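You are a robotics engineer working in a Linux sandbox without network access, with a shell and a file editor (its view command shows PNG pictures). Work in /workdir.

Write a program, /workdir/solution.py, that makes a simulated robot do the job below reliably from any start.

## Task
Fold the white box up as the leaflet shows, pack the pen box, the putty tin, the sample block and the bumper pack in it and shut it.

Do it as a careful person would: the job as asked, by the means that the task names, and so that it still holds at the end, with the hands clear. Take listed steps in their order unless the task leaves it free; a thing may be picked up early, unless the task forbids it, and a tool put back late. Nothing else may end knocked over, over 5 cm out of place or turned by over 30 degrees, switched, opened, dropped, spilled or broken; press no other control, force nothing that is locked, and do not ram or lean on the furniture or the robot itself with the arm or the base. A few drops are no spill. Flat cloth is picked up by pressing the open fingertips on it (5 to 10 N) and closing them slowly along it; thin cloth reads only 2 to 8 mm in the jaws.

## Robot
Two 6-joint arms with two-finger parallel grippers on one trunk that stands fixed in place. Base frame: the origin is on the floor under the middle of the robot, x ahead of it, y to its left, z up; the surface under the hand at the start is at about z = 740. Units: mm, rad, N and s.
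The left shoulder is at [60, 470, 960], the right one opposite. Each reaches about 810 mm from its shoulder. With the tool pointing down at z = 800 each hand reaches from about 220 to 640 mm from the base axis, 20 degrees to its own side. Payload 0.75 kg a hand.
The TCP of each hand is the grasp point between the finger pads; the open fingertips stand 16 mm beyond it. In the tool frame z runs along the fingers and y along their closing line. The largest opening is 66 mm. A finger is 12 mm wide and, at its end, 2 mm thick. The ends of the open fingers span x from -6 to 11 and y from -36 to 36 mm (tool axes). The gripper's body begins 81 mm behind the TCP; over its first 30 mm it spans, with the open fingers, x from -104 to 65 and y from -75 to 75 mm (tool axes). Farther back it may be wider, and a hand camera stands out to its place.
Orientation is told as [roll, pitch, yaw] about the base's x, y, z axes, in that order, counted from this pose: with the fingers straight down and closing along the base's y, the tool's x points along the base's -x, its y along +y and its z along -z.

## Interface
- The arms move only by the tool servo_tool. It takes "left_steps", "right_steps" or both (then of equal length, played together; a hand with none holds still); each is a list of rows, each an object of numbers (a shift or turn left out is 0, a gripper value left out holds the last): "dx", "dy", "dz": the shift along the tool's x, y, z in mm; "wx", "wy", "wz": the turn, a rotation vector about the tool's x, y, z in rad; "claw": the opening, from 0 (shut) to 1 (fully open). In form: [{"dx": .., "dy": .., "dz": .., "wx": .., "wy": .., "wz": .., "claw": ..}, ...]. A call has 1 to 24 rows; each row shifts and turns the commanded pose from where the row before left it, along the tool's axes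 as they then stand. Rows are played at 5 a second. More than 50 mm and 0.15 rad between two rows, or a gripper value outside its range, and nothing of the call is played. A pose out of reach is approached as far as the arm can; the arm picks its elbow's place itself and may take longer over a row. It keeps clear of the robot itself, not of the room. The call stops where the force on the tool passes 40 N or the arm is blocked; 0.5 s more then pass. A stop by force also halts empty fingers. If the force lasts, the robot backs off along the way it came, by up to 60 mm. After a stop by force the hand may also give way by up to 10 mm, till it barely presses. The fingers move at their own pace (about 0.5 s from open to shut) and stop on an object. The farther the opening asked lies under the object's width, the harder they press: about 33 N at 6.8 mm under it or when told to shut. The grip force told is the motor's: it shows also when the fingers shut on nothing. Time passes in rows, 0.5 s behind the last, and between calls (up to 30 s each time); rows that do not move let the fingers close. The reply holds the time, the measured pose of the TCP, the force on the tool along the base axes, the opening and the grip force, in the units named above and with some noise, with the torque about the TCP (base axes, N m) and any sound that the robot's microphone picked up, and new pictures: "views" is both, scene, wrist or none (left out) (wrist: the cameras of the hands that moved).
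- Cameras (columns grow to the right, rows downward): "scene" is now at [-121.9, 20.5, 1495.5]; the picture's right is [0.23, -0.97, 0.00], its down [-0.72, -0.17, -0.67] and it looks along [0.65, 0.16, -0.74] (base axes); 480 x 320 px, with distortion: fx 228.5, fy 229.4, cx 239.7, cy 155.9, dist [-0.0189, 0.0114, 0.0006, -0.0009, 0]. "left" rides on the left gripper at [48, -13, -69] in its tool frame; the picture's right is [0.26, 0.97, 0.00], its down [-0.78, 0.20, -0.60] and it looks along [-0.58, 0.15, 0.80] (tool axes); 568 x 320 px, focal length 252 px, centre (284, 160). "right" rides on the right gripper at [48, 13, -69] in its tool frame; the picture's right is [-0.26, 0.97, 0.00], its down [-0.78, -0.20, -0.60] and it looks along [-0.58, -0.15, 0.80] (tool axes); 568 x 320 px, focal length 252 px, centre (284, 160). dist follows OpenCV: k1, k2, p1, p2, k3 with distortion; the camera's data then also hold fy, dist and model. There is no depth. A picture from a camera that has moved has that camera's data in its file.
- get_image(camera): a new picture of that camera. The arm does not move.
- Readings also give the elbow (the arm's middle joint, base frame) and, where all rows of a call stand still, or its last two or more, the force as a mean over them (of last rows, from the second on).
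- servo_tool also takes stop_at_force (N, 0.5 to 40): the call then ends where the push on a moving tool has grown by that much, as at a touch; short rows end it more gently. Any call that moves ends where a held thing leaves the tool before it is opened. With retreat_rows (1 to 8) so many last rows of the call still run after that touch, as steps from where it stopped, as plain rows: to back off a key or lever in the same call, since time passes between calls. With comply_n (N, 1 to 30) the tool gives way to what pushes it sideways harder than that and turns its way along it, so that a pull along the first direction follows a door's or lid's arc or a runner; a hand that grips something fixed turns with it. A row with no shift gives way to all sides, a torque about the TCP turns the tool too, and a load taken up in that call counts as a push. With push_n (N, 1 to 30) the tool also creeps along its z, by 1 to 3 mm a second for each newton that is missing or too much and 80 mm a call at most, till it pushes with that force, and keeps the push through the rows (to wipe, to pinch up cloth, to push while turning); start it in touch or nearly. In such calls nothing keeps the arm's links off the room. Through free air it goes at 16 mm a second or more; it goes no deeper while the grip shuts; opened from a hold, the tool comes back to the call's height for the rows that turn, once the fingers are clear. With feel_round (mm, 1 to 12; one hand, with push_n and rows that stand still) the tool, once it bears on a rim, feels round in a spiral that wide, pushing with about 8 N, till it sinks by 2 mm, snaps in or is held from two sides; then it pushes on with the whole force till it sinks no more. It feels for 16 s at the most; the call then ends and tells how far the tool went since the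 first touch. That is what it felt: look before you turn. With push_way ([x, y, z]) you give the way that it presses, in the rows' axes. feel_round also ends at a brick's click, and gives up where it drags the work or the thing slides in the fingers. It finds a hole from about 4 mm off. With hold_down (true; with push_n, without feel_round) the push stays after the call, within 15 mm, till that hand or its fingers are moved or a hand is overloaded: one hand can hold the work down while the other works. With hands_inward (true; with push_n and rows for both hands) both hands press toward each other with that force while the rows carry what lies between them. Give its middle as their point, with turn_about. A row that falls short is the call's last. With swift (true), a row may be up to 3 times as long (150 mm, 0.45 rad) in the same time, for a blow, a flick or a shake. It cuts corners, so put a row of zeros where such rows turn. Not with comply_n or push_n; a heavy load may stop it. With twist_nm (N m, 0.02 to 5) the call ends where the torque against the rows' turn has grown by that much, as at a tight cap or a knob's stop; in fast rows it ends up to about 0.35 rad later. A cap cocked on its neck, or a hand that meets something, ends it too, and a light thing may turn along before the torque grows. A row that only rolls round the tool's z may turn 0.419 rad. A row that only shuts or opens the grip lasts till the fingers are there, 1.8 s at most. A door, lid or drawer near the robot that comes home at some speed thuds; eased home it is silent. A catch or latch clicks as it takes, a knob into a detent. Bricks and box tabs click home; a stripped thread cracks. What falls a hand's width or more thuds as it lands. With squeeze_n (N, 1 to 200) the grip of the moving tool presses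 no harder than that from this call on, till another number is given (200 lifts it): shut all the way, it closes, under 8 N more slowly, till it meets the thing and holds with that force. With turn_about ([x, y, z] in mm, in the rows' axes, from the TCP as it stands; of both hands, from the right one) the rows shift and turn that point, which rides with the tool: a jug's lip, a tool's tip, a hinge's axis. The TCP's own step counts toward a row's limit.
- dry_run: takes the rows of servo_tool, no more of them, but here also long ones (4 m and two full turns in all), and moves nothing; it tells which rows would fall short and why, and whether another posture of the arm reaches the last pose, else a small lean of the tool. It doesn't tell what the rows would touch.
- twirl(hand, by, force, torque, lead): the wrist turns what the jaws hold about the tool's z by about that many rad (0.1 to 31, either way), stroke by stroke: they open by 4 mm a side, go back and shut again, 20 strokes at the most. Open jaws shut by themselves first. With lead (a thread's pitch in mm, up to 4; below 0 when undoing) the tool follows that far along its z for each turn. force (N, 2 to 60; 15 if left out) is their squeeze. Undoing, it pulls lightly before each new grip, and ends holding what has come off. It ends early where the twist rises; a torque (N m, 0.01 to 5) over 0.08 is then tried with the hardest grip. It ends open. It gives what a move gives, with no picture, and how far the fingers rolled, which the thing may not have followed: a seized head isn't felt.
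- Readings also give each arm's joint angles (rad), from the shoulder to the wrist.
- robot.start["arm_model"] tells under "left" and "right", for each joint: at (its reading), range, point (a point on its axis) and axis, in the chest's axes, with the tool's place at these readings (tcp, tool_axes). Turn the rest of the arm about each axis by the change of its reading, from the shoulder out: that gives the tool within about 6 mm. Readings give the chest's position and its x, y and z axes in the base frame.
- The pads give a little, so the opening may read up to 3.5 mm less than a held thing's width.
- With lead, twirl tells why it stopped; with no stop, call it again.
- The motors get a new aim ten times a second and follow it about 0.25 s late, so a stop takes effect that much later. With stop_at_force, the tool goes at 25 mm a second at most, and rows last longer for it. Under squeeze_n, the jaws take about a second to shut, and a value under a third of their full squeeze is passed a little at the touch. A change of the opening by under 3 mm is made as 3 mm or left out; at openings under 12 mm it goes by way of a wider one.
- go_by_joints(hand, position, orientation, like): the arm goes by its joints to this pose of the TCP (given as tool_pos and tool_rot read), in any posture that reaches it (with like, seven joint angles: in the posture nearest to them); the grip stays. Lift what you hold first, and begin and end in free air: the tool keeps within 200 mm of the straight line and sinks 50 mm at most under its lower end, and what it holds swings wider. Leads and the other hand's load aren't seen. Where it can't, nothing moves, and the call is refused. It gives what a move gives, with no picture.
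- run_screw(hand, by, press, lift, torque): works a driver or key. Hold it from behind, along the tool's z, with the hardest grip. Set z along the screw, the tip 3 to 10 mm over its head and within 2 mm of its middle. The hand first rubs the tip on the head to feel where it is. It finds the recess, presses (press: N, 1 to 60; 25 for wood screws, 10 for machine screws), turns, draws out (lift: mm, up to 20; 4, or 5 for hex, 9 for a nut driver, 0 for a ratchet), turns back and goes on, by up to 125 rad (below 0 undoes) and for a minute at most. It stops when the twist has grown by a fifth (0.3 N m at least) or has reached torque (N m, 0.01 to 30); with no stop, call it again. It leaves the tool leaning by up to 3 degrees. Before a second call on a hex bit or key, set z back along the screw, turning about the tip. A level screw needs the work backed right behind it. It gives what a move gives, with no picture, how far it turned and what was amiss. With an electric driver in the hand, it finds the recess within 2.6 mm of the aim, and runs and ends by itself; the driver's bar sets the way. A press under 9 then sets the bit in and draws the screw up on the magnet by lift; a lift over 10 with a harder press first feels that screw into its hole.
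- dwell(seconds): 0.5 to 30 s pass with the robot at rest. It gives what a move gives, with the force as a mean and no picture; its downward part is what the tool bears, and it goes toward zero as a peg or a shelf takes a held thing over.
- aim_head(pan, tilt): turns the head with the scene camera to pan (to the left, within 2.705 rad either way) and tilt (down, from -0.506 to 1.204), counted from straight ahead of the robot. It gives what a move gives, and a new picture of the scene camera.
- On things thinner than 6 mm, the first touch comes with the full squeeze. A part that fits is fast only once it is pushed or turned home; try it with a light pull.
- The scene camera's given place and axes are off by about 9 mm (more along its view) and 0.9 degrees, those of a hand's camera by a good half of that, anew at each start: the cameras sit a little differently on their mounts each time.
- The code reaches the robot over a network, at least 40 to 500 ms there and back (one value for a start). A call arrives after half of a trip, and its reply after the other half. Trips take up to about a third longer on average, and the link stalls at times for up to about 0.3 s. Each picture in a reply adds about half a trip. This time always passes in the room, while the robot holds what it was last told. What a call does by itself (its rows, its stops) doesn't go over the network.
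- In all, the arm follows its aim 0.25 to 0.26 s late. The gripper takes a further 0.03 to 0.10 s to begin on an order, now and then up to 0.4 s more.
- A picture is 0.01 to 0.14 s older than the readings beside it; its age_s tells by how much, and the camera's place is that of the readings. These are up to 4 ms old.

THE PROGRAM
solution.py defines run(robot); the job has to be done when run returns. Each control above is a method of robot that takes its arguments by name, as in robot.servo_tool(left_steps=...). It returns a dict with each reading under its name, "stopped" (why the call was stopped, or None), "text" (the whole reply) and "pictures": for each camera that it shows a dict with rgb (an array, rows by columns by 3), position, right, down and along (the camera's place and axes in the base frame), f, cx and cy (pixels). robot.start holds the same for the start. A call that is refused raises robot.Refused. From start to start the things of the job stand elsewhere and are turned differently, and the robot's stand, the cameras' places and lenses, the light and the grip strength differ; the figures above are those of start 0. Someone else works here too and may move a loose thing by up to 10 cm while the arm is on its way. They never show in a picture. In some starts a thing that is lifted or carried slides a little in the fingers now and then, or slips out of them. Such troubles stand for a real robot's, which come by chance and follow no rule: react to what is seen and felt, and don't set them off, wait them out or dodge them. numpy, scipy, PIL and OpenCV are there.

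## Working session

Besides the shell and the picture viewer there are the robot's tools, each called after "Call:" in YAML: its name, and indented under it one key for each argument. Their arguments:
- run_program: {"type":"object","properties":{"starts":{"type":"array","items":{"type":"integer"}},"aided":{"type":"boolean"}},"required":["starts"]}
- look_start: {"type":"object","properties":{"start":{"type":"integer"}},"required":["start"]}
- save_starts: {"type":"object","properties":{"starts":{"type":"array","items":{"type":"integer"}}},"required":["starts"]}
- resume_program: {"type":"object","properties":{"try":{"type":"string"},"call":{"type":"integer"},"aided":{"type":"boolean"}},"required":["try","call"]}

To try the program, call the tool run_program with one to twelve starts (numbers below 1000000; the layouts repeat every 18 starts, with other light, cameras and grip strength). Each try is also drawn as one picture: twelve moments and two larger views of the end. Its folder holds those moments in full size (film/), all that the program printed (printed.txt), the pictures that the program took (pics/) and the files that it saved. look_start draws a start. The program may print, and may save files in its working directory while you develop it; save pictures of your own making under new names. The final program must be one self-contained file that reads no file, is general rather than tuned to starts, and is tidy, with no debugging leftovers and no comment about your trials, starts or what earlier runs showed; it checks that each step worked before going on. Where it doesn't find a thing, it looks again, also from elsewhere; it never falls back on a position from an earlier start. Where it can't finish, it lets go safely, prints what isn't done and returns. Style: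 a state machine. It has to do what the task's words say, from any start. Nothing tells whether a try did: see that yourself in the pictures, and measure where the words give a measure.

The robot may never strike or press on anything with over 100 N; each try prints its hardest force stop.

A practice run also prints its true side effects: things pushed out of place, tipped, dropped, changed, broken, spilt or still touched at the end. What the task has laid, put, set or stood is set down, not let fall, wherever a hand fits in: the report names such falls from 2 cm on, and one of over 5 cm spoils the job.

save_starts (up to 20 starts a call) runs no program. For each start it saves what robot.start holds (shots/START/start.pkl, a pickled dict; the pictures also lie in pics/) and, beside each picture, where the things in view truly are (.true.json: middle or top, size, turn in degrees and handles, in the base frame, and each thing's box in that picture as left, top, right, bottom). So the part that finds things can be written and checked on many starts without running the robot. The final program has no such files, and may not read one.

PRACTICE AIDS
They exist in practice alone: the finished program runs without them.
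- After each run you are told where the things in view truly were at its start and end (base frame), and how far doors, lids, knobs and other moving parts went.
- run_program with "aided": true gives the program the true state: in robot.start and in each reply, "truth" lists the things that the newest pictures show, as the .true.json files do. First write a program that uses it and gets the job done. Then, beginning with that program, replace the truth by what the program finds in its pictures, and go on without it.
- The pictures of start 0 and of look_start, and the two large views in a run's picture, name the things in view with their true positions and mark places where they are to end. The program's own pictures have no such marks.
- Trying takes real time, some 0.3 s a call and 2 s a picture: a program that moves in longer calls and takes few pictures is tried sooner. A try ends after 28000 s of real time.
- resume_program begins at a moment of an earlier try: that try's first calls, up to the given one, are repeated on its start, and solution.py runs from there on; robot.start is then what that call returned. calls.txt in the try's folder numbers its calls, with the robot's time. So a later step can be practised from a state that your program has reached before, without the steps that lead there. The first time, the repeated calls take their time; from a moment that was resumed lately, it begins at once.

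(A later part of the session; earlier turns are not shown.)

```bash
cd /workdir; ls; wc -l src/* dev/*.py
```

```text
dev
pics
runs
shots
solution.py
src
start0
  174 src/10_geometry.py
  173 src/20_rig.py
  111 src/30_box.py
  200 src/40_vision.py
  145 src/50_planning.py
   49 src/60_job.py
  130 src/65_folds.py
    9 dev/build.py
   11 dev/e.py
   52 dev/fit0.py
   73 dev/fit1.py
   39 dev/fit2.py
   32 dev/fit3.py
   50 dev/fit4.py
   27 dev/fitk.py
   21 dev/fitk2.py
   23 dev/fitk3.py
   89 dev/harness.py
   13 dev/kin_check.py
   49 dev/lib0.py
   37 dev/lib1.py
   68 dev/lib2.py
    7 dev/load.py
   25 dev/plot.py
    4 dev/rec.py
   20 dev/show.py
   15 dev/t1.py
   19 dev/t2.py
   22 dev/t3.py
   18 dev/t4.py
   21 dev/t5.py
    9 dev/tops.py
 1735 total
```

```bash
cd /workdir; cat src/10_geometry.py src/20_rig.py src/30_box.py
```

```text
"""Fold the white box, pack the four things in it and shut it."""
import contextlib
import itertools

import cv2
import numpy as np
from scipy.spatial.transform import Rotation

# ---------------------------------------------------------------- geometry

TABLE = 740.0
UP = np.array([0.0, 0.0, 1.0])
DOWNWARD = np.diag([-1.0, 1.0, -1.0])
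rad, deg, norm = np.radians, np.degrees, np.linalg.norm


class Trouble(Exception):
    """A step could not be done."""


class Stopped(Trouble):
    """The robot ended a move early."""


def vec(*values):
    return np.array(values, float)


def unit(v):
    v = np.asarray(v, float)
    return v / (norm(v, axis=-1, keepdims=True) + 1e-12)


def wrap(angle):
    return (angle + np.pi) % (2 * np.pi) - np.pi


def rot_y(angle):
    c, s = np.cos(angle), np.sin(angle)
    return np.array([[c, 0, s], [0, 1, 0], [-s, 0, c]])


def rot_z(angle):
    c, s = np.cos(angle), np.sin(angle)
    return np.array([[c, -s, 0], [s, c, 0], [0, 0, 1]])


def turn(w):
    """The rotation matrix of a rotation vector."""
    angle = np.sqrt(w[0] ** 2 + w[1] ** 2 + w[2] ** 2) + 1e-12
    k = np.array([[0, -w[2], w[1]], [w[2], 0, -w[0]], [-w[1], w[0], 0]]) / angle
    return np.eye(3) + np.sin(angle) * k + (1 - np.cos(angle)) * k @ k


def rotvec(matrix):
    return Rotation.from_matrix(matrix).as_rotvec()


def frame(z, y):
    """Axes with this z, and a y as near to the given one as it can be."""
    z = unit(z)
    y = unit(y - z * np.dot(y, z))
    return np.column_stack([np.cross(y, z), y, z])


class Pose:
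    """A rigid motion: calling it moves points, @ chains two."""

    def __init__(self, p=(0, 0, 0), R=np.eye(3)):
        self.p, self.R = np.asarray(p, float), R

    def __call__(self, points):
        return np.asarray(points, float) @ self.R.T + self.p

    def __matmul__(self, other):
        return Pose(self.R @ other.p + self.p, self.R @ other.R)

    def back(self, points):
        return (np.asarray(points, float) - self.p) @ self.R

    def inverse(self):
        return Pose(-self.p @ self.R, self.R.T)

    def shifted(self, by):
        return Pose(self.p + by, self.R)

    def toward(self, other, part):
        return Pose(self.p + part * (other.p - self.p), self.R @ turn(part * rotvec(self.R.T @ other.R)))


def about(pivot, w):
    """The turn by the rotation vector w about a point."""
    R = turn(w)
    return Pose(pivot - R @ pivot, R)


# ---------------------------------------------------------------- the arms' build

SIDE = {"left": 1.0, "right": -1.0}
SHOULDER = {hand: vec(60, 470 * side, 960) for hand, side in SIDE.items()}
UPPER_ARM, FOREARM, HAND = vec(59.5, 0, 300), 300.05, 199.75
JOINT_LOW = vec(-3.0, -1.78, 0.33, -3.0, -1.79, -2.97)
JOINT_HIGH = vec(3.0, 1.20, 3.05, 3.0, 2.15, 2.97)
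JAW = 66.0


def links(hand, q):
    """The elbow, the wrist and the tool's pose at these joint angles."""
    s = -SIDE[hand]
    R = rot_z(s * q[0]) @ rot_y(q[1])
    elbow = SHOULDER[hand] + R @ UPPER_ARM
    R = R @ rot_y(q[2])
    wrist = elbow + R[:, 2] * FOREARM
    R = R @ rot_z(s * q[3]) @ rot_y(q[4]) @ rot_z(s * q[5])
    return elbow, wrist, Pose(wrist + R[:, 2] * HAND, R)


def forward(hand, q):
    return links(hand, q)[2]


def postures(hand, pose):
    """The joint angles, wrist bent down and wrist bent up, that give a pose; none if it is too far."""
    s = -SIDE[hand]
    wrist = pose.p - pose.R[:, 2] * HAND - SHOULDER[hand]
    upper, kink = norm(UPPER_ARM), np.arctan2(UPPER_ARM[0], UPPER_ARM[2])
    cosine = (wrist @ wrist - upper ** 2 - FOREARM ** 2) / (2 * upper * FOREARM)
    if abs(cosine) > 1:
        return []
    bend, waist = np.arccos(cosine), np.arctan2(wrist[1], wrist[0])
    lean = (np.arctan2(np.hypot(wrist[0], wrist[1]), wrist[2]) - kink
            - np.arctan2(FOREARM * np.sin(bend), upper + FOREARM * cosine))
    M = (rot_z(waist) @ rot_y(lean + bend + kink)).T @ pose.R
    return [vec(s * waist, lean, bend + kink, s * np.arctan2(k * M[1, 2], k * M[0, 2]),
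                k * np.arccos(np.clip(M[2, 2], -1, 1)), s * np.arctan2(k * M[2, 1], -k * M[2, 0])) for k in (1, -1)]


def nearest_posture(hand, pose, near):
    found = postures(hand, pose)
    return min(found, key=lambda q: abs(wrap(q - near)).sum()) if found else None


def in_range(q):
    return q is not None and bool((q > JOINT_LOW).all() and (q < JOINT_HIGH).all())


def gravity_load(q):
    """The torque of the arm's weight on each joint, in N m."""
    slope = q[1] + q[2]
    elbow = 3.44 * np.sin(slope) + 0.68 * (np.sin(slope) * np.cos(q[4]) + np.cos(slope) * np.sin(q[4]) * np.cos(q[3]))
    return vec(0, 6.1 * np.sin(q[1] + 0.166) + elbow, elbow, -0.68 * np.sin(slope) * np.sin(q[4]) * np.sin(q[3]),
               0.68 * (np.cos(slope) * np.sin(q[4]) + np.sin(slope) * np.cos(q[4]) * np.cos(q[3])), 0)


def push_load(hand, q, force):
    """The torque on each joint that makes the fingertips push with a force."""
    tips = np.array([forward(hand, q + step)(fingertip()) for step in np.eye(7, 6) * 1e-4])
    return (tips[:6] - tips[6]) @ force * 10


def fingertip(opening=0.0, side=0.0):
    """The middle of a finger's end in the tool's frame."""
    return vec(3.8, side * opening / 2, 15.9)


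def low_corner(R, opening=0.0, side=0.0):
    """The corner of a finger's end that is lowest when the tool has these axes."""
    across = np.clip(side - 2 * np.clip(10 * R[2, 1], -1, 1), side - 1, side + 1) if side else -np.clip(20 * R[2, 1], -2, 2)
    return fingertip(opening, side) + vec(-5 * np.clip(10 * R[2, 0], -1, 1), 1.3 * across, 0)


def tip_at(point, R, tip=fingertip()):
    """The tool's pose that puts a point of the hand at a place."""
    return Pose(point - R @ tip, R)


# ---------------------------------------------------------------- moving the arms

JOINT_PLAY = vec(4.6, 4.7, 7.8, 2.7, 1.8, 5.2) / 1000
PLAY_BY_LOAD = vec(0, 1.16, 0, 0, 0, 0) / 1000
JOINT_DROOP = vec(0, 2.9, 2.86, 13, 10, 0) / 1000
JOINT_STIFFNESS = vec(72, 275, 215, 72, 100, 22)


def rows_for(change):
    """How many rows a change of push needs: the arms are soft, so the command has far to go."""
    return int(norm(change * (1, 1, 0.4)) / 4) + 1


class Arm:
    """One arm: where it is wanted, what it was told, and how its readings differ from the truth."""

    def __init__(self, rig, name):
        self.rig, self.name = rig, name
        self.errors = np.zeros(14)    # six joint offsets, two sags, the camera's shift and turn on its mount
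        self.claw = self.opening() / JAW
        self.forget(self.read_pose())

    def forget(self, told):
        """Begin anew from where the arm stands."""
        self.told = told
        self.q = self.drive = self.joints()
        self.lead = np.zeros(6)       # which way each joint last went
        self.trim = np.zeros(6)
        self.push = np.zeros(3)       # the force that the fingertips are to press with

    def read_pose(self):
        reply = self.rig.reply
        R = Rotation.from_euler("xyz", reply[self.name + "_tool_rot"]).as_matrix() @ DOWNWARD
        return Pose(reply[self.name + "_tool_pos"], R)

    def read_joints(self):
        return np.delete(self.rig.reply[self.name + "_joint angles"], 2)

    def opening(self):
        return self.rig.reply[self.name + "_opening"]

    def force(self):
        return np.array(self.rig.reply[self.name + "_ft_force"])

    def offsets(self, q, errors=None):
        errors = self.errors if errors is None else errors
        return errors[:6] + vec(0, errors[6] / 10, errors[7] / 4, 0, 0, 0) * gravity_load(q)

    def joints(self):
        q = self.read_joints()
        return q + self.offsets(q)

    def pose(self):
        """Where the tool is."""
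        return forward(self.name, self.joints())

    def aim(self):
        """Where the tool is wanted."""
        return forward(self.name, self.q)

    def row_to(self, q):
        """The row that takes the arm to these true joint angles, with friction and droop made up for."""
        load = gravity_load(q)
        drive = q + push_load(self.name, q, self.push) / JOINT_STIFFNESS if self.push.any() else q
        self.lead = np.clip(self.lead + (drive - self.drive) / 0.001, -1, 1)
        self.q, self.drive = q, drive
        step = self.told.inverse() @ forward(self.name, drive - self.offsets(q) - JOINT_DROOP * load + self.trim
                                             + (JOINT_PLAY + PLAY_BY_LOAD * abs(load)) * self.lead)
        shift, w = step.p.round(1), rotvec(step.R).round(3)
        self.told = self.told @ Pose(shift, turn(w))
        return dict(zip(("dx", "dy", "dz", "wx", "wy", "wz"), map(float, [*shift, *w])))

    def through(self, poses, step=25.0, start=None):
        """Joint angles along straight lines through these poses, or None where that is out of reach."""
        q = self.q if start is None else start
        here, path = forward(self.name, q), []
        for pose in poses:
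            count = int(max(norm(pose.p - here.p), 250 * norm(rotvec(here.R.T @ pose.R))) / step) + 1
            for i in range(1, count + 1):
                before, q = q, nearest_posture(self.name, here.toward(pose, i / count), q)
                if not in_range(q) or abs(q - before).max() > 0.7:
                    return None
                path.append(q)
            here = pose
        return path

    def swing(self, goal, start=None):
        """Joint angles on the direct way to a posture."""
        start = self.q if start is None else start
        marks = [forward(self.name, q) for q in np.linspace(start, goal, 9)]
        longest = max(max(norm(a.p - b.p) / 32, norm(rotvec(a.R.T @ b.R)) / 0.11) for a, b in zip(marks, marks[1:]))
        return list(np.linspace(start, goal, int(max(8 * longest, abs(goal - start).max() / 0.2)) + 2)[1:])


class Rig:
    """The robot with its two arms and its newest readings."""

    def __init__(self, robot):
        self.robot, self.reply = robot, robot.start
        self.arms = {name: Arm(self, name) for name in SIDE}

    def call(self, control, **arguments):
        reply = getattr(self.robot, control)(**arguments)
        if "time" in reply:
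            self.reply = reply
        return reply

    def anchor(self, arm, pose):
        """Go to an absolute pose in free air, so that the commanded pose is known exactly."""
        self.call("go_by_joints", hand=arm.name, position=pose.p.tolist(),
                  orientation=Rotation.from_matrix(pose.R @ DOWNWARD).as_euler("xyz").tolist(),
                  like=list(self.reply[arm.name + "_joint angles"]))
        arm.forget(pose)

    def play(self, paths, claws=None, pushes=None, **how):
        """Play joint paths of one arm or both. An opening or a push is one value to go to, or one for each row."""
        tracks = {}
        for arm, path in paths.items():
            claw, push = (claws or {}).get(arm), (pushes or {}).get(arm)
            push = arm.push if push is None else np.array(push, float)
            if push.ndim == 1:
                push = np.linspace(arm.push, push, max(len(path), rows_for(push - arm.push)) + 1)[1:]
            tracks[arm] = (path, push, [None] if claw is None else np.atleast_1d(claw))
        count = max(len(track) for three in tracks.values() for track in three)
        for first in range(0, count, 24):
            steps = {arm.name + "_steps": [] for arm in tracks}
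            for arm, i in itertools.product(tracks, range(first, min(first + 24, count))):
                q, arm.push, claw = (track[min(i, len(track) - 1)] for track in tracks[arm])
                row = arm.row_to(q)
                if claw is not None:
                    arm.claw = row["claw"] = float(claw)
                steps[arm.name + "_steps"].append(row)
            stopped = self.call("servo_tool", **steps, **how)["stopped"]
            if stopped:
                for arm in tracks:
                    arm.forget(arm.read_pose())
                raise Stopped(stopped)

    def move(self, arm, *poses, step=25.0, claw=None, push=None, **how):
        path = arm.through(poses, step)
        if path is None:
            raise Trouble(f"the {arm.name} hand can't reach")
        self.play({arm: path or [arm.q]}, {arm: claw}, {arm: push}, **how)

    def follow(self, arm, poses, pushes, step=8.0):
        """Move through poses with a push for each."""
        path, forces = [arm.q], [arm.push]
        for pose, push in zip(poses, pushes):
            leg = arm.through([pose], step, path[-1])
            if leg is None:
                raise Trouble(f"the {arm.name} hand can't reach")
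            leg += [leg[-1]] * (rows_for(push - forces[-1]) - len(leg))
            path += leg
            forces += list(np.linspace(forces[-1], push, len(leg) + 1)[1:])
        self.play({arm: path[1:]}, pushes={arm: forces[1:]})

    def shift(self, arm, by, **how):
        self.move(arm, arm.aim().shifted(by), **how)

    def settle(self, *arms, within=1.2):
        """In free air, trim the commands till the tools are where they are wanted."""
        for _ in range(3):
            off = [arm for arm in arms if norm(arm.pose().p - arm.aim().p) > within]
            if not off:
                return
            for arm in off:
                miss = arm.q - arm.joints()
                miss[abs(miss) < 0.0012] = 0
                arm.trim += 0.9 * miss
                arm.lead = np.clip(arm.lead + miss / 0.0015, -1, 1)
            self.play({arm: [arm.q] for arm in off})


# ---------------------------------------------------------------- the box

CARD = 741.2


def mirrored(half):
    return half + [(-x, y) for x, y in half[::-1]]


def box_panels():
    """Each panel's parent, crease point, crease axis and outline on the flat blank (y toward the lid)."""
    panels = {
        "base": (None, (0, 0), (1, 0), mirrored([(91.5, -96.5), (91.5, 96.5)])),
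        "front": ("base", (0, -96.5), (-1, 0), mirrored([(93.8, -145.6), (93.8, -96.5)])),
        "rim": ("front", (0, -145.6), (-1, 0), mirrored([(89.3, -152.3), (89.3, -145.6)])),
        "inner": ("rim", (0, -152.3), (-1, 0), mirrored([(86.8, -197.6), (89.3, -152.3)])),
        "back": ("base", (0, 96.5), (1, 0), mirrored([(90.7, 96.5), (90.7, 145.8)])),
        "lid": ("back", (0, 145.8), (1, 0), mirrored([(87.3, 145.8), (87.3, 328.4)])),
        "flap": ("lid", (0, 328.4), (1, 0), mirrored([(82.2, 328.4), (71, 369)])),
    }
    for s, mark in ((1, "+"), (-1, "-")):
        def sided(points):
            return [(s * x, y) for x, y in points[::s]]
        panels["side" + mark] = ("base", (s * 91.5, 0), (0, -s),
                                 sided([(91.5, -93), (141, -93), (141, 93), (91.5, 93)]))
        panels["front ear" + mark] = ("side" + mark, (s * 117, -93), (-1, 0),
                                      sided([(95.3, -93), (95.3, -151.5), (129, -151.5), (139, -132), (139, -93)]))
        panels["back ear" + mark] = ("side" + mark, (s * 117, 93), (1, 0),
                                     sided([(93.5, 93), (139, 93), (138.5, 128.3), (127.8, 148.4), (93.5, 148.4)]))
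        panels["wing" + mark] = ("lid", (s * 87.5, 237), (0, -s),
                                 sided([(87.5, 150.8), (97, 154), (107, 163), (117, 177), (126.6, 196.4),
                                        (126.5, 305.7), (87.5, 321)]))
    return {name: (parent, vec(*pivot, 0), vec(*axis, 0), np.array([(x, y, 0.0) for x, y in outline]))
            for name, (parent, pivot, axis, outline) in panels.items()}


PANELS = box_panels()
CREASES = [name for name in PANELS if name != "base"]


class Box:
    """Where the box lies on the table, and each crease's angle in degrees."""

    def __init__(self, x, y, yaw, angles=None):
        self.place = vec(x, y, yaw)
        self.angles = dict.fromkeys(CREASES, 0.0)
        self.angles.update(angles or {})

    def pose(self):
        return Pose((*self.place[:2], CARD), rot_z(self.place[2]))

    def folded(self, angles):
        return Box(*self.place, {**self.angles, **angles})

    def frames(self):
        """For each panel, the motion that takes the flat blank's points to where they are."""
        frames = {"base": self.pose()}
        for name in CREASES:
            parent, pivot, axis, _ = PANELS[name]
            frames[name] = frames[parent] @ about(pivot, axis * rad(self.angles[name]))
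        return frames

    def crease(self, name):
        """Axes on a panel's crease: x toward its parent, y along the crease, z off the parent's inner face."""
        parent, pivot, axis, _ = PANELS[name]
        return self.frames()[parent] @ Pose(pivot, frame(UP, axis))


def inside_by(outline, points):
    """How far points lie within a convex outline that runs anticlockwise; negative outside."""
    along = unit(np.roll(outline, -1, 0) - outline)[:, :2]
    inward = along[:, ::-1] * (-1, 1)
    return (points[..., :2] @ inward.T - (outline[:, :2] * inward).sum(1)).min(-1)


def cut_edges():
    """Points along the blank's cut edges: panel, place, direction, and the free width beside each."""
    runs = []
    for name, (_, _, _, outline) in PANELS.items():
        runs += [(name, a, b, None) for a, b in zip(outline, np.roll(outline, -1, 0))]
    for x in (-69, 32.5):
        runs += [("base", vec(x, -86, 0), vec(x + 36.5, -86, 0), 4.5),
                 ("base", vec(x + 36.5, -90.5, 0), vec(x, -90.5, 0), 4.5)]
    found = []
    for name, a, b, gap in runs:
        along = unit(b - a)
        count = max(1, round(norm(b - a) / 5))
        for i in range(count):
            point = a + (b - a) * (i + 0.5) / count
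            if point[1] < -197 and 34 < abs(point[0]) < 68:
                point[1] = -200.4
            beside = point + np.outer(np.arange(0.7, 30), np.cross(along, UP))
            covered = np.any([inside_by(panel[3], beside) > -0.2 for panel in PANELS.values()], 0)
            free = gap or (float(covered.argmax()) if covered.any() else 99.0)
            if free > 0:
                found.append((name, point, along, free))
    return [np.array(column) for column in zip(*found)]


EDGE_PANEL, EDGE_POINT, EDGE_ALONG, EDGE_FREE = cut_edges()
EDGES_OF = {name: np.flatnonzero(EDGE_PANEL == name) for name in PANELS}


def placed(frames, flat=EDGE_POINT):
    """Where points that belong to the cut edges are."""
    points = np.empty_like(flat)
    for name, rows in EDGES_OF.items():
        points[rows] = frames[name](flat[rows])
    return points
```

```bash
cd /workdir; cat src/50_planning.py src/60_job.py src/65_folds.py
```

```text
# ---------------------------------------------------------------- keeping clear

HAND_BALLS = np.array([(0, y, -93, 21) for y in (-58, -30, 0, 30, 58)] + [
    (0, 0, -130, 34), (0, 0, -170, 34), (0, 0, -200, 40), (-83, 0, -114, 31), (-48, 0, -120, 20), (52, 0, -74, 20)],
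    float)
FINGER_BALLS = np.array([(3.8, 1, 11, 4), (3, 4, 2, 6.5), (2, 7, -10, 11), (1, 11, -28, 16), (0, 12, -55, 20)])
FINGERS = 2 * len(FINGER_BALLS)
DECK_FRONT, DECK_TOP = 165.0, 840.0


def arm_balls(hand, q, opening):
    """Balls that cover an arm, fingers first: their middles and radii."""
    elbow, wrist, tool = links(hand, q)
    finger = FINGER_BALLS + (0, opening / 2, 0, 0)
    balls = np.vstack([finger, finger * (1, -1, 1, 1), HAND_BALLS])
    return np.vstack([tool(balls[:, :3]), np.linspace(wrist, elbow, 7)[1:]]), np.r_[balls[:, 3], [38.0] * 6]


class Obstacles:
    """What an arm must keep off: table, deck, leaflet, the other arm and the box."""

    def __init__(self, arm, other, box, leaflet):
        self.arm, self.leaflet = arm, leaflet
        self.other = arm_balls(other.name, other.q, other.claw * JAW)
        self.frames = box.frames() if box else {}

    def gaps(self, q, opening=None):
        """Each ball's distance from the table, from the box, and from all the rest."""
        middles, radii = arm_balls(self.arm.name, q, self.arm.claw * JAW if opening is None else opening)
        rest = (norm(middles[:, None] - self.other[0], axis=2) - self.other[1]).min(1)
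        rest = np.minimum(rest, np.maximum(middles[:, 0] - DECK_FRONT, middles[:, 2] - DECK_TOP))
        if self.leaflet:
            local = self.leaflet.back(middles)
            beside = np.maximum(abs(local[:, 1]) - 200, local[:, 2] - 280)
            rest = np.minimum(rest, np.maximum(0.2 * local[:, 2] - local[:, 0], beside))
        box = np.full(len(radii), 1e3)
        for name, placing in self.frames.items():
            local = placing.back(middles)
            box = np.minimum(box, np.hypot(local[:, 2], np.minimum(inside_by(PANELS[name][3], local), 0)))
        return middles[:, 2] - TABLE - radii, box - radii, rest - radii

    def room(self, q):
        table, box, rest = self.gaps(q)
        return min(table.min() - 20, box.min(), rest.min())

    def ease(self, poses, opening):
        """How well the arm can pass through these poses: 1 with room to spare, under 0 not at all."""
        worst, before = 1.0, None
        for pose in poses:
            q = (postures(self.arm.name, pose) or [None])[0]
            if not in_range(q) or (before is not None and abs(q - before).max() > 1.5):
                return -9.0
            table, box, rest = self.gaps(q, opening)
            worst = min(worst, (q[2] - 0.4) / 0.35, (q[4] - 0.12) / 0.25, (2.97 - abs(q[5])) / 0.3,
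                        table[FINGERS:].min() / 20, box[FINGERS:].min() / 12, rest.min() / 25)
            before = q
            if worst < 0:
                break
        return worst

    def route(self, goal, start=None):
        """A clear joint path to a posture: direct if it can be, else by way of one or two others."""
        arm = self.arm
        start = arm.q if start is None else start
        ends = [(forward(arm.name, q).p, self.room(q)) for q in (start, goal)]

        def leg(a, b):
            path = arm.swing(b, a)
            for q in np.linspace(a, b, 2 * len(path) + 1)[1:]:
                place = forward(arm.name, q).p
                if self.room(q) < min([18.0] + [room - 1 + 0.15 * norm(place - p) for p, room in ends]):
                    return None
            return path

        direct = leg(start, goal)
        if direct:
            return direct
        chance = np.random.default_rng(0)
        outs, ins = [], []
        for attempt in range(300):
            scatter = min(1.0, attempt / 60)
            part = (0, 1, 0.5)[attempt % 3] if attempt < 18 else chance.uniform()
            via = (start + part * (goal - start) + scatter * chance.normal(size=6) * (0.3, 0.2, 0.3, 0.4, 0.3, 0.4)
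                   - vec(0, 0.08 + 0.07 * (attempt // 3 % 6), 0, 0, 0, 0))
            if not in_range(via):
                continue
            out, into = leg(start, via), leg(via, goal)
            if out and into:
                return out + into
            for other, rest in (ins if out else outs if into else [])[-4:]:
                link = leg(via, other) if out else leg(other, via)
                if link:
                    return out + link + rest if out else rest + link + into
            if out or into:
                (outs if out else ins).append((via, out or into))
        raise Trouble(f"no clear way for the {arm.name} arm")


def leaning(hand, point, out, sideways=0.0, roll=0.0):
    """Tool axes at a point: fingers down, leaning away from the shoulder and sideways."""
    away = point - SHOULDER[hand]
    return rot_z(np.arctan2(away[1], away[0])) @ turn(vec(sideways, -out, 0)) @ DOWNWARD @ rot_z(roll)


def survey_postures(arm, box, obstacles):
    """Postures from which the hand's camera sees the flat blank so that its pictures tell the arm's errors."""
    chance = np.random.default_rng(1)
    points, along = box.pose()(EDGE_POINT[EDGE_FREE > 9]), EDGE_ALONG[EDGE_FREE > 9] @ box.pose().R.T
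    mount, known, chosen = camera_mount(arm.name), np.eye(14), []

    def camera(q, errors):
        return forward(arm.name, q + arm.offsets(q, errors)) @ mount @ nudge(errors[8:])

    def information(q):
        eye = camera(q, np.zeros(14))
        local = eye.back(points)
        u, v = (local[:, :2] / np.maximum(local[:, 2:], 1)).T
        seen = (abs(u) < 1.0) & (abs(v) < 0.55) & ((v < -0.25) | (abs(u) < 0.25))
        if seen.sum() < 50:
            return np.zeros((14, 14))
        normals = unit(np.cross(local[seen], along[seen] @ eye.R))
        J = np.hstack([normals, np.cross(local[seen], normals)]) * 250 / norm(local[seen], axis=1)[:, None]
        steps = [eye.inverse() @ camera(q, errors) for errors in np.diag(ARM_ERRORS)]
        K = np.array([np.r_[step.p, step.R[2, 1], step.R[0, 2], step.R[1, 0]] for step in steps]).T
        doubt = np.linalg.inv(0.3 * J.T @ J + 1e-6 * np.eye(6)) + np.diag([0.3] * 3 + [4e-6] * 3)
        return K.T @ np.linalg.solve(doubt, K)

    for roll in (0, 0.9, 1.7, 2.4, 0.4, -0.9, -1.7, -2.4):
        candidates = []
        for _ in range(1500):
            place = box.pose()(chance.uniform((-170, -260, 65), (140, 380, 170)))
            R = leaning(arm.name, place, chance.uniform(-0.3, 0.8), chance.uniform(-0.6, 0.6),
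                        roll + chance.uniform(-0.3, 0.3))
            q = (postures(arm.name, Pose(place, R)) or [None])[0]
            if in_range(q) and q[4] > 0.35 and abs(q[3]) < 1.3 and q[2] > 0.5 and obstacles.room(q) > 30:
                candidates.append((q, information(q)))
                if len(candidates) == 50:
                    break
        if candidates:
            q, gained = max(candidates, key=lambda c: np.linalg.slogdet(known + c[1])[1])
            known = known + gained
            chosen.append(q)
    return chosen


# ---------------------------------------------------------------- the job

LEANS = (20, -20, 28, -28, 10, -10, 36, -36, 43, -43)


class Job:
    def __init__(self, robot):
        self.rig = Rig(robot)
        self.left, self.right = self.rig.arms["left"], self.rig.arms["right"]
        self.head_errors = np.zeros(6)
        self.box = self.leaflet = None

    def other(self, arm):
        return self.right if arm is self.left else self.left

    def obstacles(self, arm):
        return Obstacles(arm, self.other(arm), self.box, self.leaflet)

    def view(self, arm=None):
        name = arm.name if arm else "scene"
        return View(self.rig.call("get_image", camera=name)["pictures"][name], arm, self.head_errors)

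    def travel(self, arm, q, claw=None):
        arm.trim *= 0.3
        self.rig.play({arm: self.obstacles(arm).route(q) + [q]}, None if claw is None else {arm: claw})

    def rest_pose(self, arm):
        return Pose((300, 480 * SIDE[arm.name], 1000), DOWNWARD)

    def rest(self, arm):
        self.travel(arm, postures(arm.name, self.rest_pose(arm))[0])

    def survey(self):
        rig = self.rig
        for arm in rig.arms.values():
            rig.anchor(arm, self.rest_pose(arm))
        rig.call("aim_head", pan=0.0, tilt=0.85)
        views = [self.view()]
        self.box = find_blank(views[0])
        self.leaflet = Pose((self.box.place[0] + 220, self.box.place[1], TABLE))
        for arm in rig.arms.values():
            for q in survey_postures(arm, self.box, self.obstacles(arm)):
                self.travel(arm, q)
                views.append(self.view(arm))
            self.rest(arm)
        self.head_errors, miss = calibrate(views, list(rig.arms.values()), self.box)
        note("calibrated", miss, self.box.place)

    # ------------------------------------------------------------ strokes

    def best(self, arm, stroke, options, opening=JAW):
        """The first of the options that lets the arm do a stroke with ease, else the easiest."""
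        obstacles, best = self.obstacles(arm), (0.0, None)
        for option in options:
            ease = obstacles.ease(stroke(*option), opening)
            if ease > best[0]:
                best = (ease, option)
            if ease >= 1:
                break
        if best[1] is None:
            raise Trouble(f"the {arm.name} hand has no room")
        note("best", arm.name, round(best[0], 2), best[1])
        return best[1]

    def approach(self, arm, pose, claw, way=25 * UP):
        self.travel(arm, postures(arm.name, pose.shifted(way))[0], claw)
        self.rig.move(arm, pose, step=8)

    def leave(self, arm, by=45 * UP):
        self.rig.follow(arm, [arm.aim(), arm.aim().shifted(by)], [0 * UP, 0 * UP], step=12)

    def hold(self, arm, x, y, force=26.0):
        """Press the card to the table with both fingertips."""
        point = self.box.pose()((x, y, 1.5))

        def stroke(swing, lean):
            R = rot_z(rad(swing) * -SIDE[arm.name]) @ leaning(arm.name, point, rad(lean))
            return [tip_at(point + height * UP, R, low_corner(R)) for height in (0, 60)]

        option = self.best(arm, stroke, itertools.product((20, 35, 0, -20), (30, 38, 20, 45, 10)))
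        self.approach(arm, stroke(*option)[0], 1.0, 60 * UP)
        self.rig.move(arm, push=-force * UP)

    def astride(self, name, lean, flip, tilt):
        """Tool axes with the jaws across a crease, leaning along it and tilted about it."""
        axes = frame(vec(0, np.sin(rad(lean)), -np.cos(rad(lean))), vec(-flip, 0, 0))
        return self.box.crease(name).R @ rot_y(rad(tilt)) @ axes

    def touch_down(self, arm, pose, claw):
        """Set a fingertip down on what should be at a pose. Returns how much higher that really is."""
        self.approach(arm, pose.shifted(UP), claw, 18 * UP)
        self.rig.move(arm, pose, push=-7 * UP)
        return (arm.pose().p - pose.p) * UP

    def fold_up(self, arm, name, width, along, peak, give=13.0):
        """Fold a flat panel up. A finger presses into its edge and lifts it, each time with a deeper hold."""
        rig, crease = self.rig, self.box.crease(name)
        inward = crease.R[:, 0]

        def stroke(lean, flip, start=0.0, end=peak):
            R = self.astride(name, lean, flip, -6)
            depth = min(width * np.sin(rad(start)), 14)
            tips = [rot_y(a) @ (-width, along, -1.2) + depth * rot_y(max(a, rad(79)))[:, 0] for a in arc(start, end)]
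            return [tip_at(crease(tip), R, low_corner(R, JAW, flip)) for tip in [tips[0] - (7 + depth / 3, 0, 0)] + tips]

        def arc(start, end):
            return rad(start + (end - start) * np.linspace(0, 1, 7 + int((end - start) / 18)) ** 1.5)

        def lift(poses, start, end, bite):
            rig.follow(arm, poses[2:], [crease.R @ rot_y(a) @ (np.interp(deg(a), (35, 85), (bite, 0)), 0,
                                                                np.interp(deg(a) - start, (0, 12, 90), (0, 135, 180)) / width)
                                        for a in arc(start, end)[1:]])

        option = self.best(arm, stroke, itertools.product(LEANS, (1, -1)))
        rest = max(self.box.angles[name], 0)
        higher = self.touch_down(arm, stroke(*option)[0], 1.0)
        for bite in (7, 6, 8, 5, 9) * 2:
            end = give + (16 if rest < 4 else 42)
            poses = [pose.shifted(higher) for pose in stroke(*option, rest, end)]
            rig.follow(arm, [poses[0], poses[1], poses[1]], [0 * UP, 7 * inward, 8 * inward - 3 * UP] if rest < 4 else [0 * UP, 3 * inward, 4 * inward])
            met = arm.pose().p - poses[1].p
            lift([pose.shifted(met) for pose in poses], rest, end, bite * (1 if rest < 4 and width < 60 else 0.7))
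            reached = arm.pose().p - met - poses[-1].p
            if reached @ inward < 5:
                rest = 0.59 * (end + deg(reached[2] / width) - give)
            note('rest', rest)
            rig.follow(arm, [poses[-1], poses[0].shifted((poses[-1].p - poses[0].p) * UP / 2)], [0 * UP] * 2, step=12)
            if rest > 17:
                break
        else:
            raise Trouble(f"the {name} doesn't come up")
        self.box.angles[name] = rest
        if peak > 60:
            poses = stroke(*option, rest, peak)
            rig.follow(arm, poses[:2], [0 * UP, 3 * inward])
            lift(poses, rest, peak, 4)
            rig.call("dwell", seconds=7)
            rig.follow(arm, [poses[-3], poses[-5], poses[-5].shifted(crease.R @ (-8, 0, 30))], [0 * UP] * 3, step=12)

    def fold_ear(self, arm, name, peak):
        """Sweep an ear round its crease with the shut fingers."""
        _, pivot, _, _ = PANELS[name]
        now = self.box.angles[name]
        way = np.sign(peak - now)
        spot = vec(np.sign(pivot[0]) * 120, np.sign(pivot[1]) * 130, -9 * way)
        frames = [self.box.folded({name: angle}).frames()[name] for angle in np.linspace(now - 22 * way, peak, 12)]
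        rise = 45 * np.sign(pivot[0]) * frames[0].R[:, 0]

        def stroke(*option):
            R = leaning(arm.name, frames[0](spot), *rad(option))
            return [tip_at(placing(spot), R) for placing in frames]

        options = sorted(itertools.product((-10, 0, 10, 20, 30), (0, -15, 15), (0,)),
                         key=lambda option: stroke(*option)[0].R[:, 2] @ rise)
        poses = stroke(*self.best(arm, stroke, options, 0.0))
        self.approach(arm, poses[0], 0.0, rise)
        self.rig.follow(arm, poses[1:], [way * placing.R[:, 2] for placing in frames[1:]], step=14)
        self.rig.call("dwell", seconds=5)
        self.rig.follow(arm, [poses[-3], poses[-5], poses[-7], poses[-7].shifted(rise)], [0 * UP] * 4, step=16)

    def slide(self, goal):
        """Slide the flat blank to a place with a hand pressed on each end."""
        spots = {self.front_arm: vec(0, -60, 1.5), self.lid_arm: vec(0, 220, 1.5)}
        count = int(max(norm(goal[:2] - self.box.place[:2]), 200 * abs(goal[2] - self.box.place[2])) / 6) + 2
        boxes = [Box(*place).pose() for place in np.linspace(self.box.place, goal, count)]
        paths, pushes = {}, {}
        for arm, spot in spots.items():
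            def stroke(lean):
                R = leaning(arm.name, boxes[0](spot), rad(lean))
                return [tip_at(box(spot), R, low_corner(R)) for box in boxes]
            poses = stroke(*self.best(arm, stroke, [(10,), (20,), (30,), (0,), (40,)], 0.0))
            self.approach(arm, poses[0], 0.0)
            self.rig.move(arm, push=-16 * UP)
            paths[arm] = arm.through(poses[1:])
        self.rig.play(paths)
        for arm in spots:
            self.leave(arm)
```

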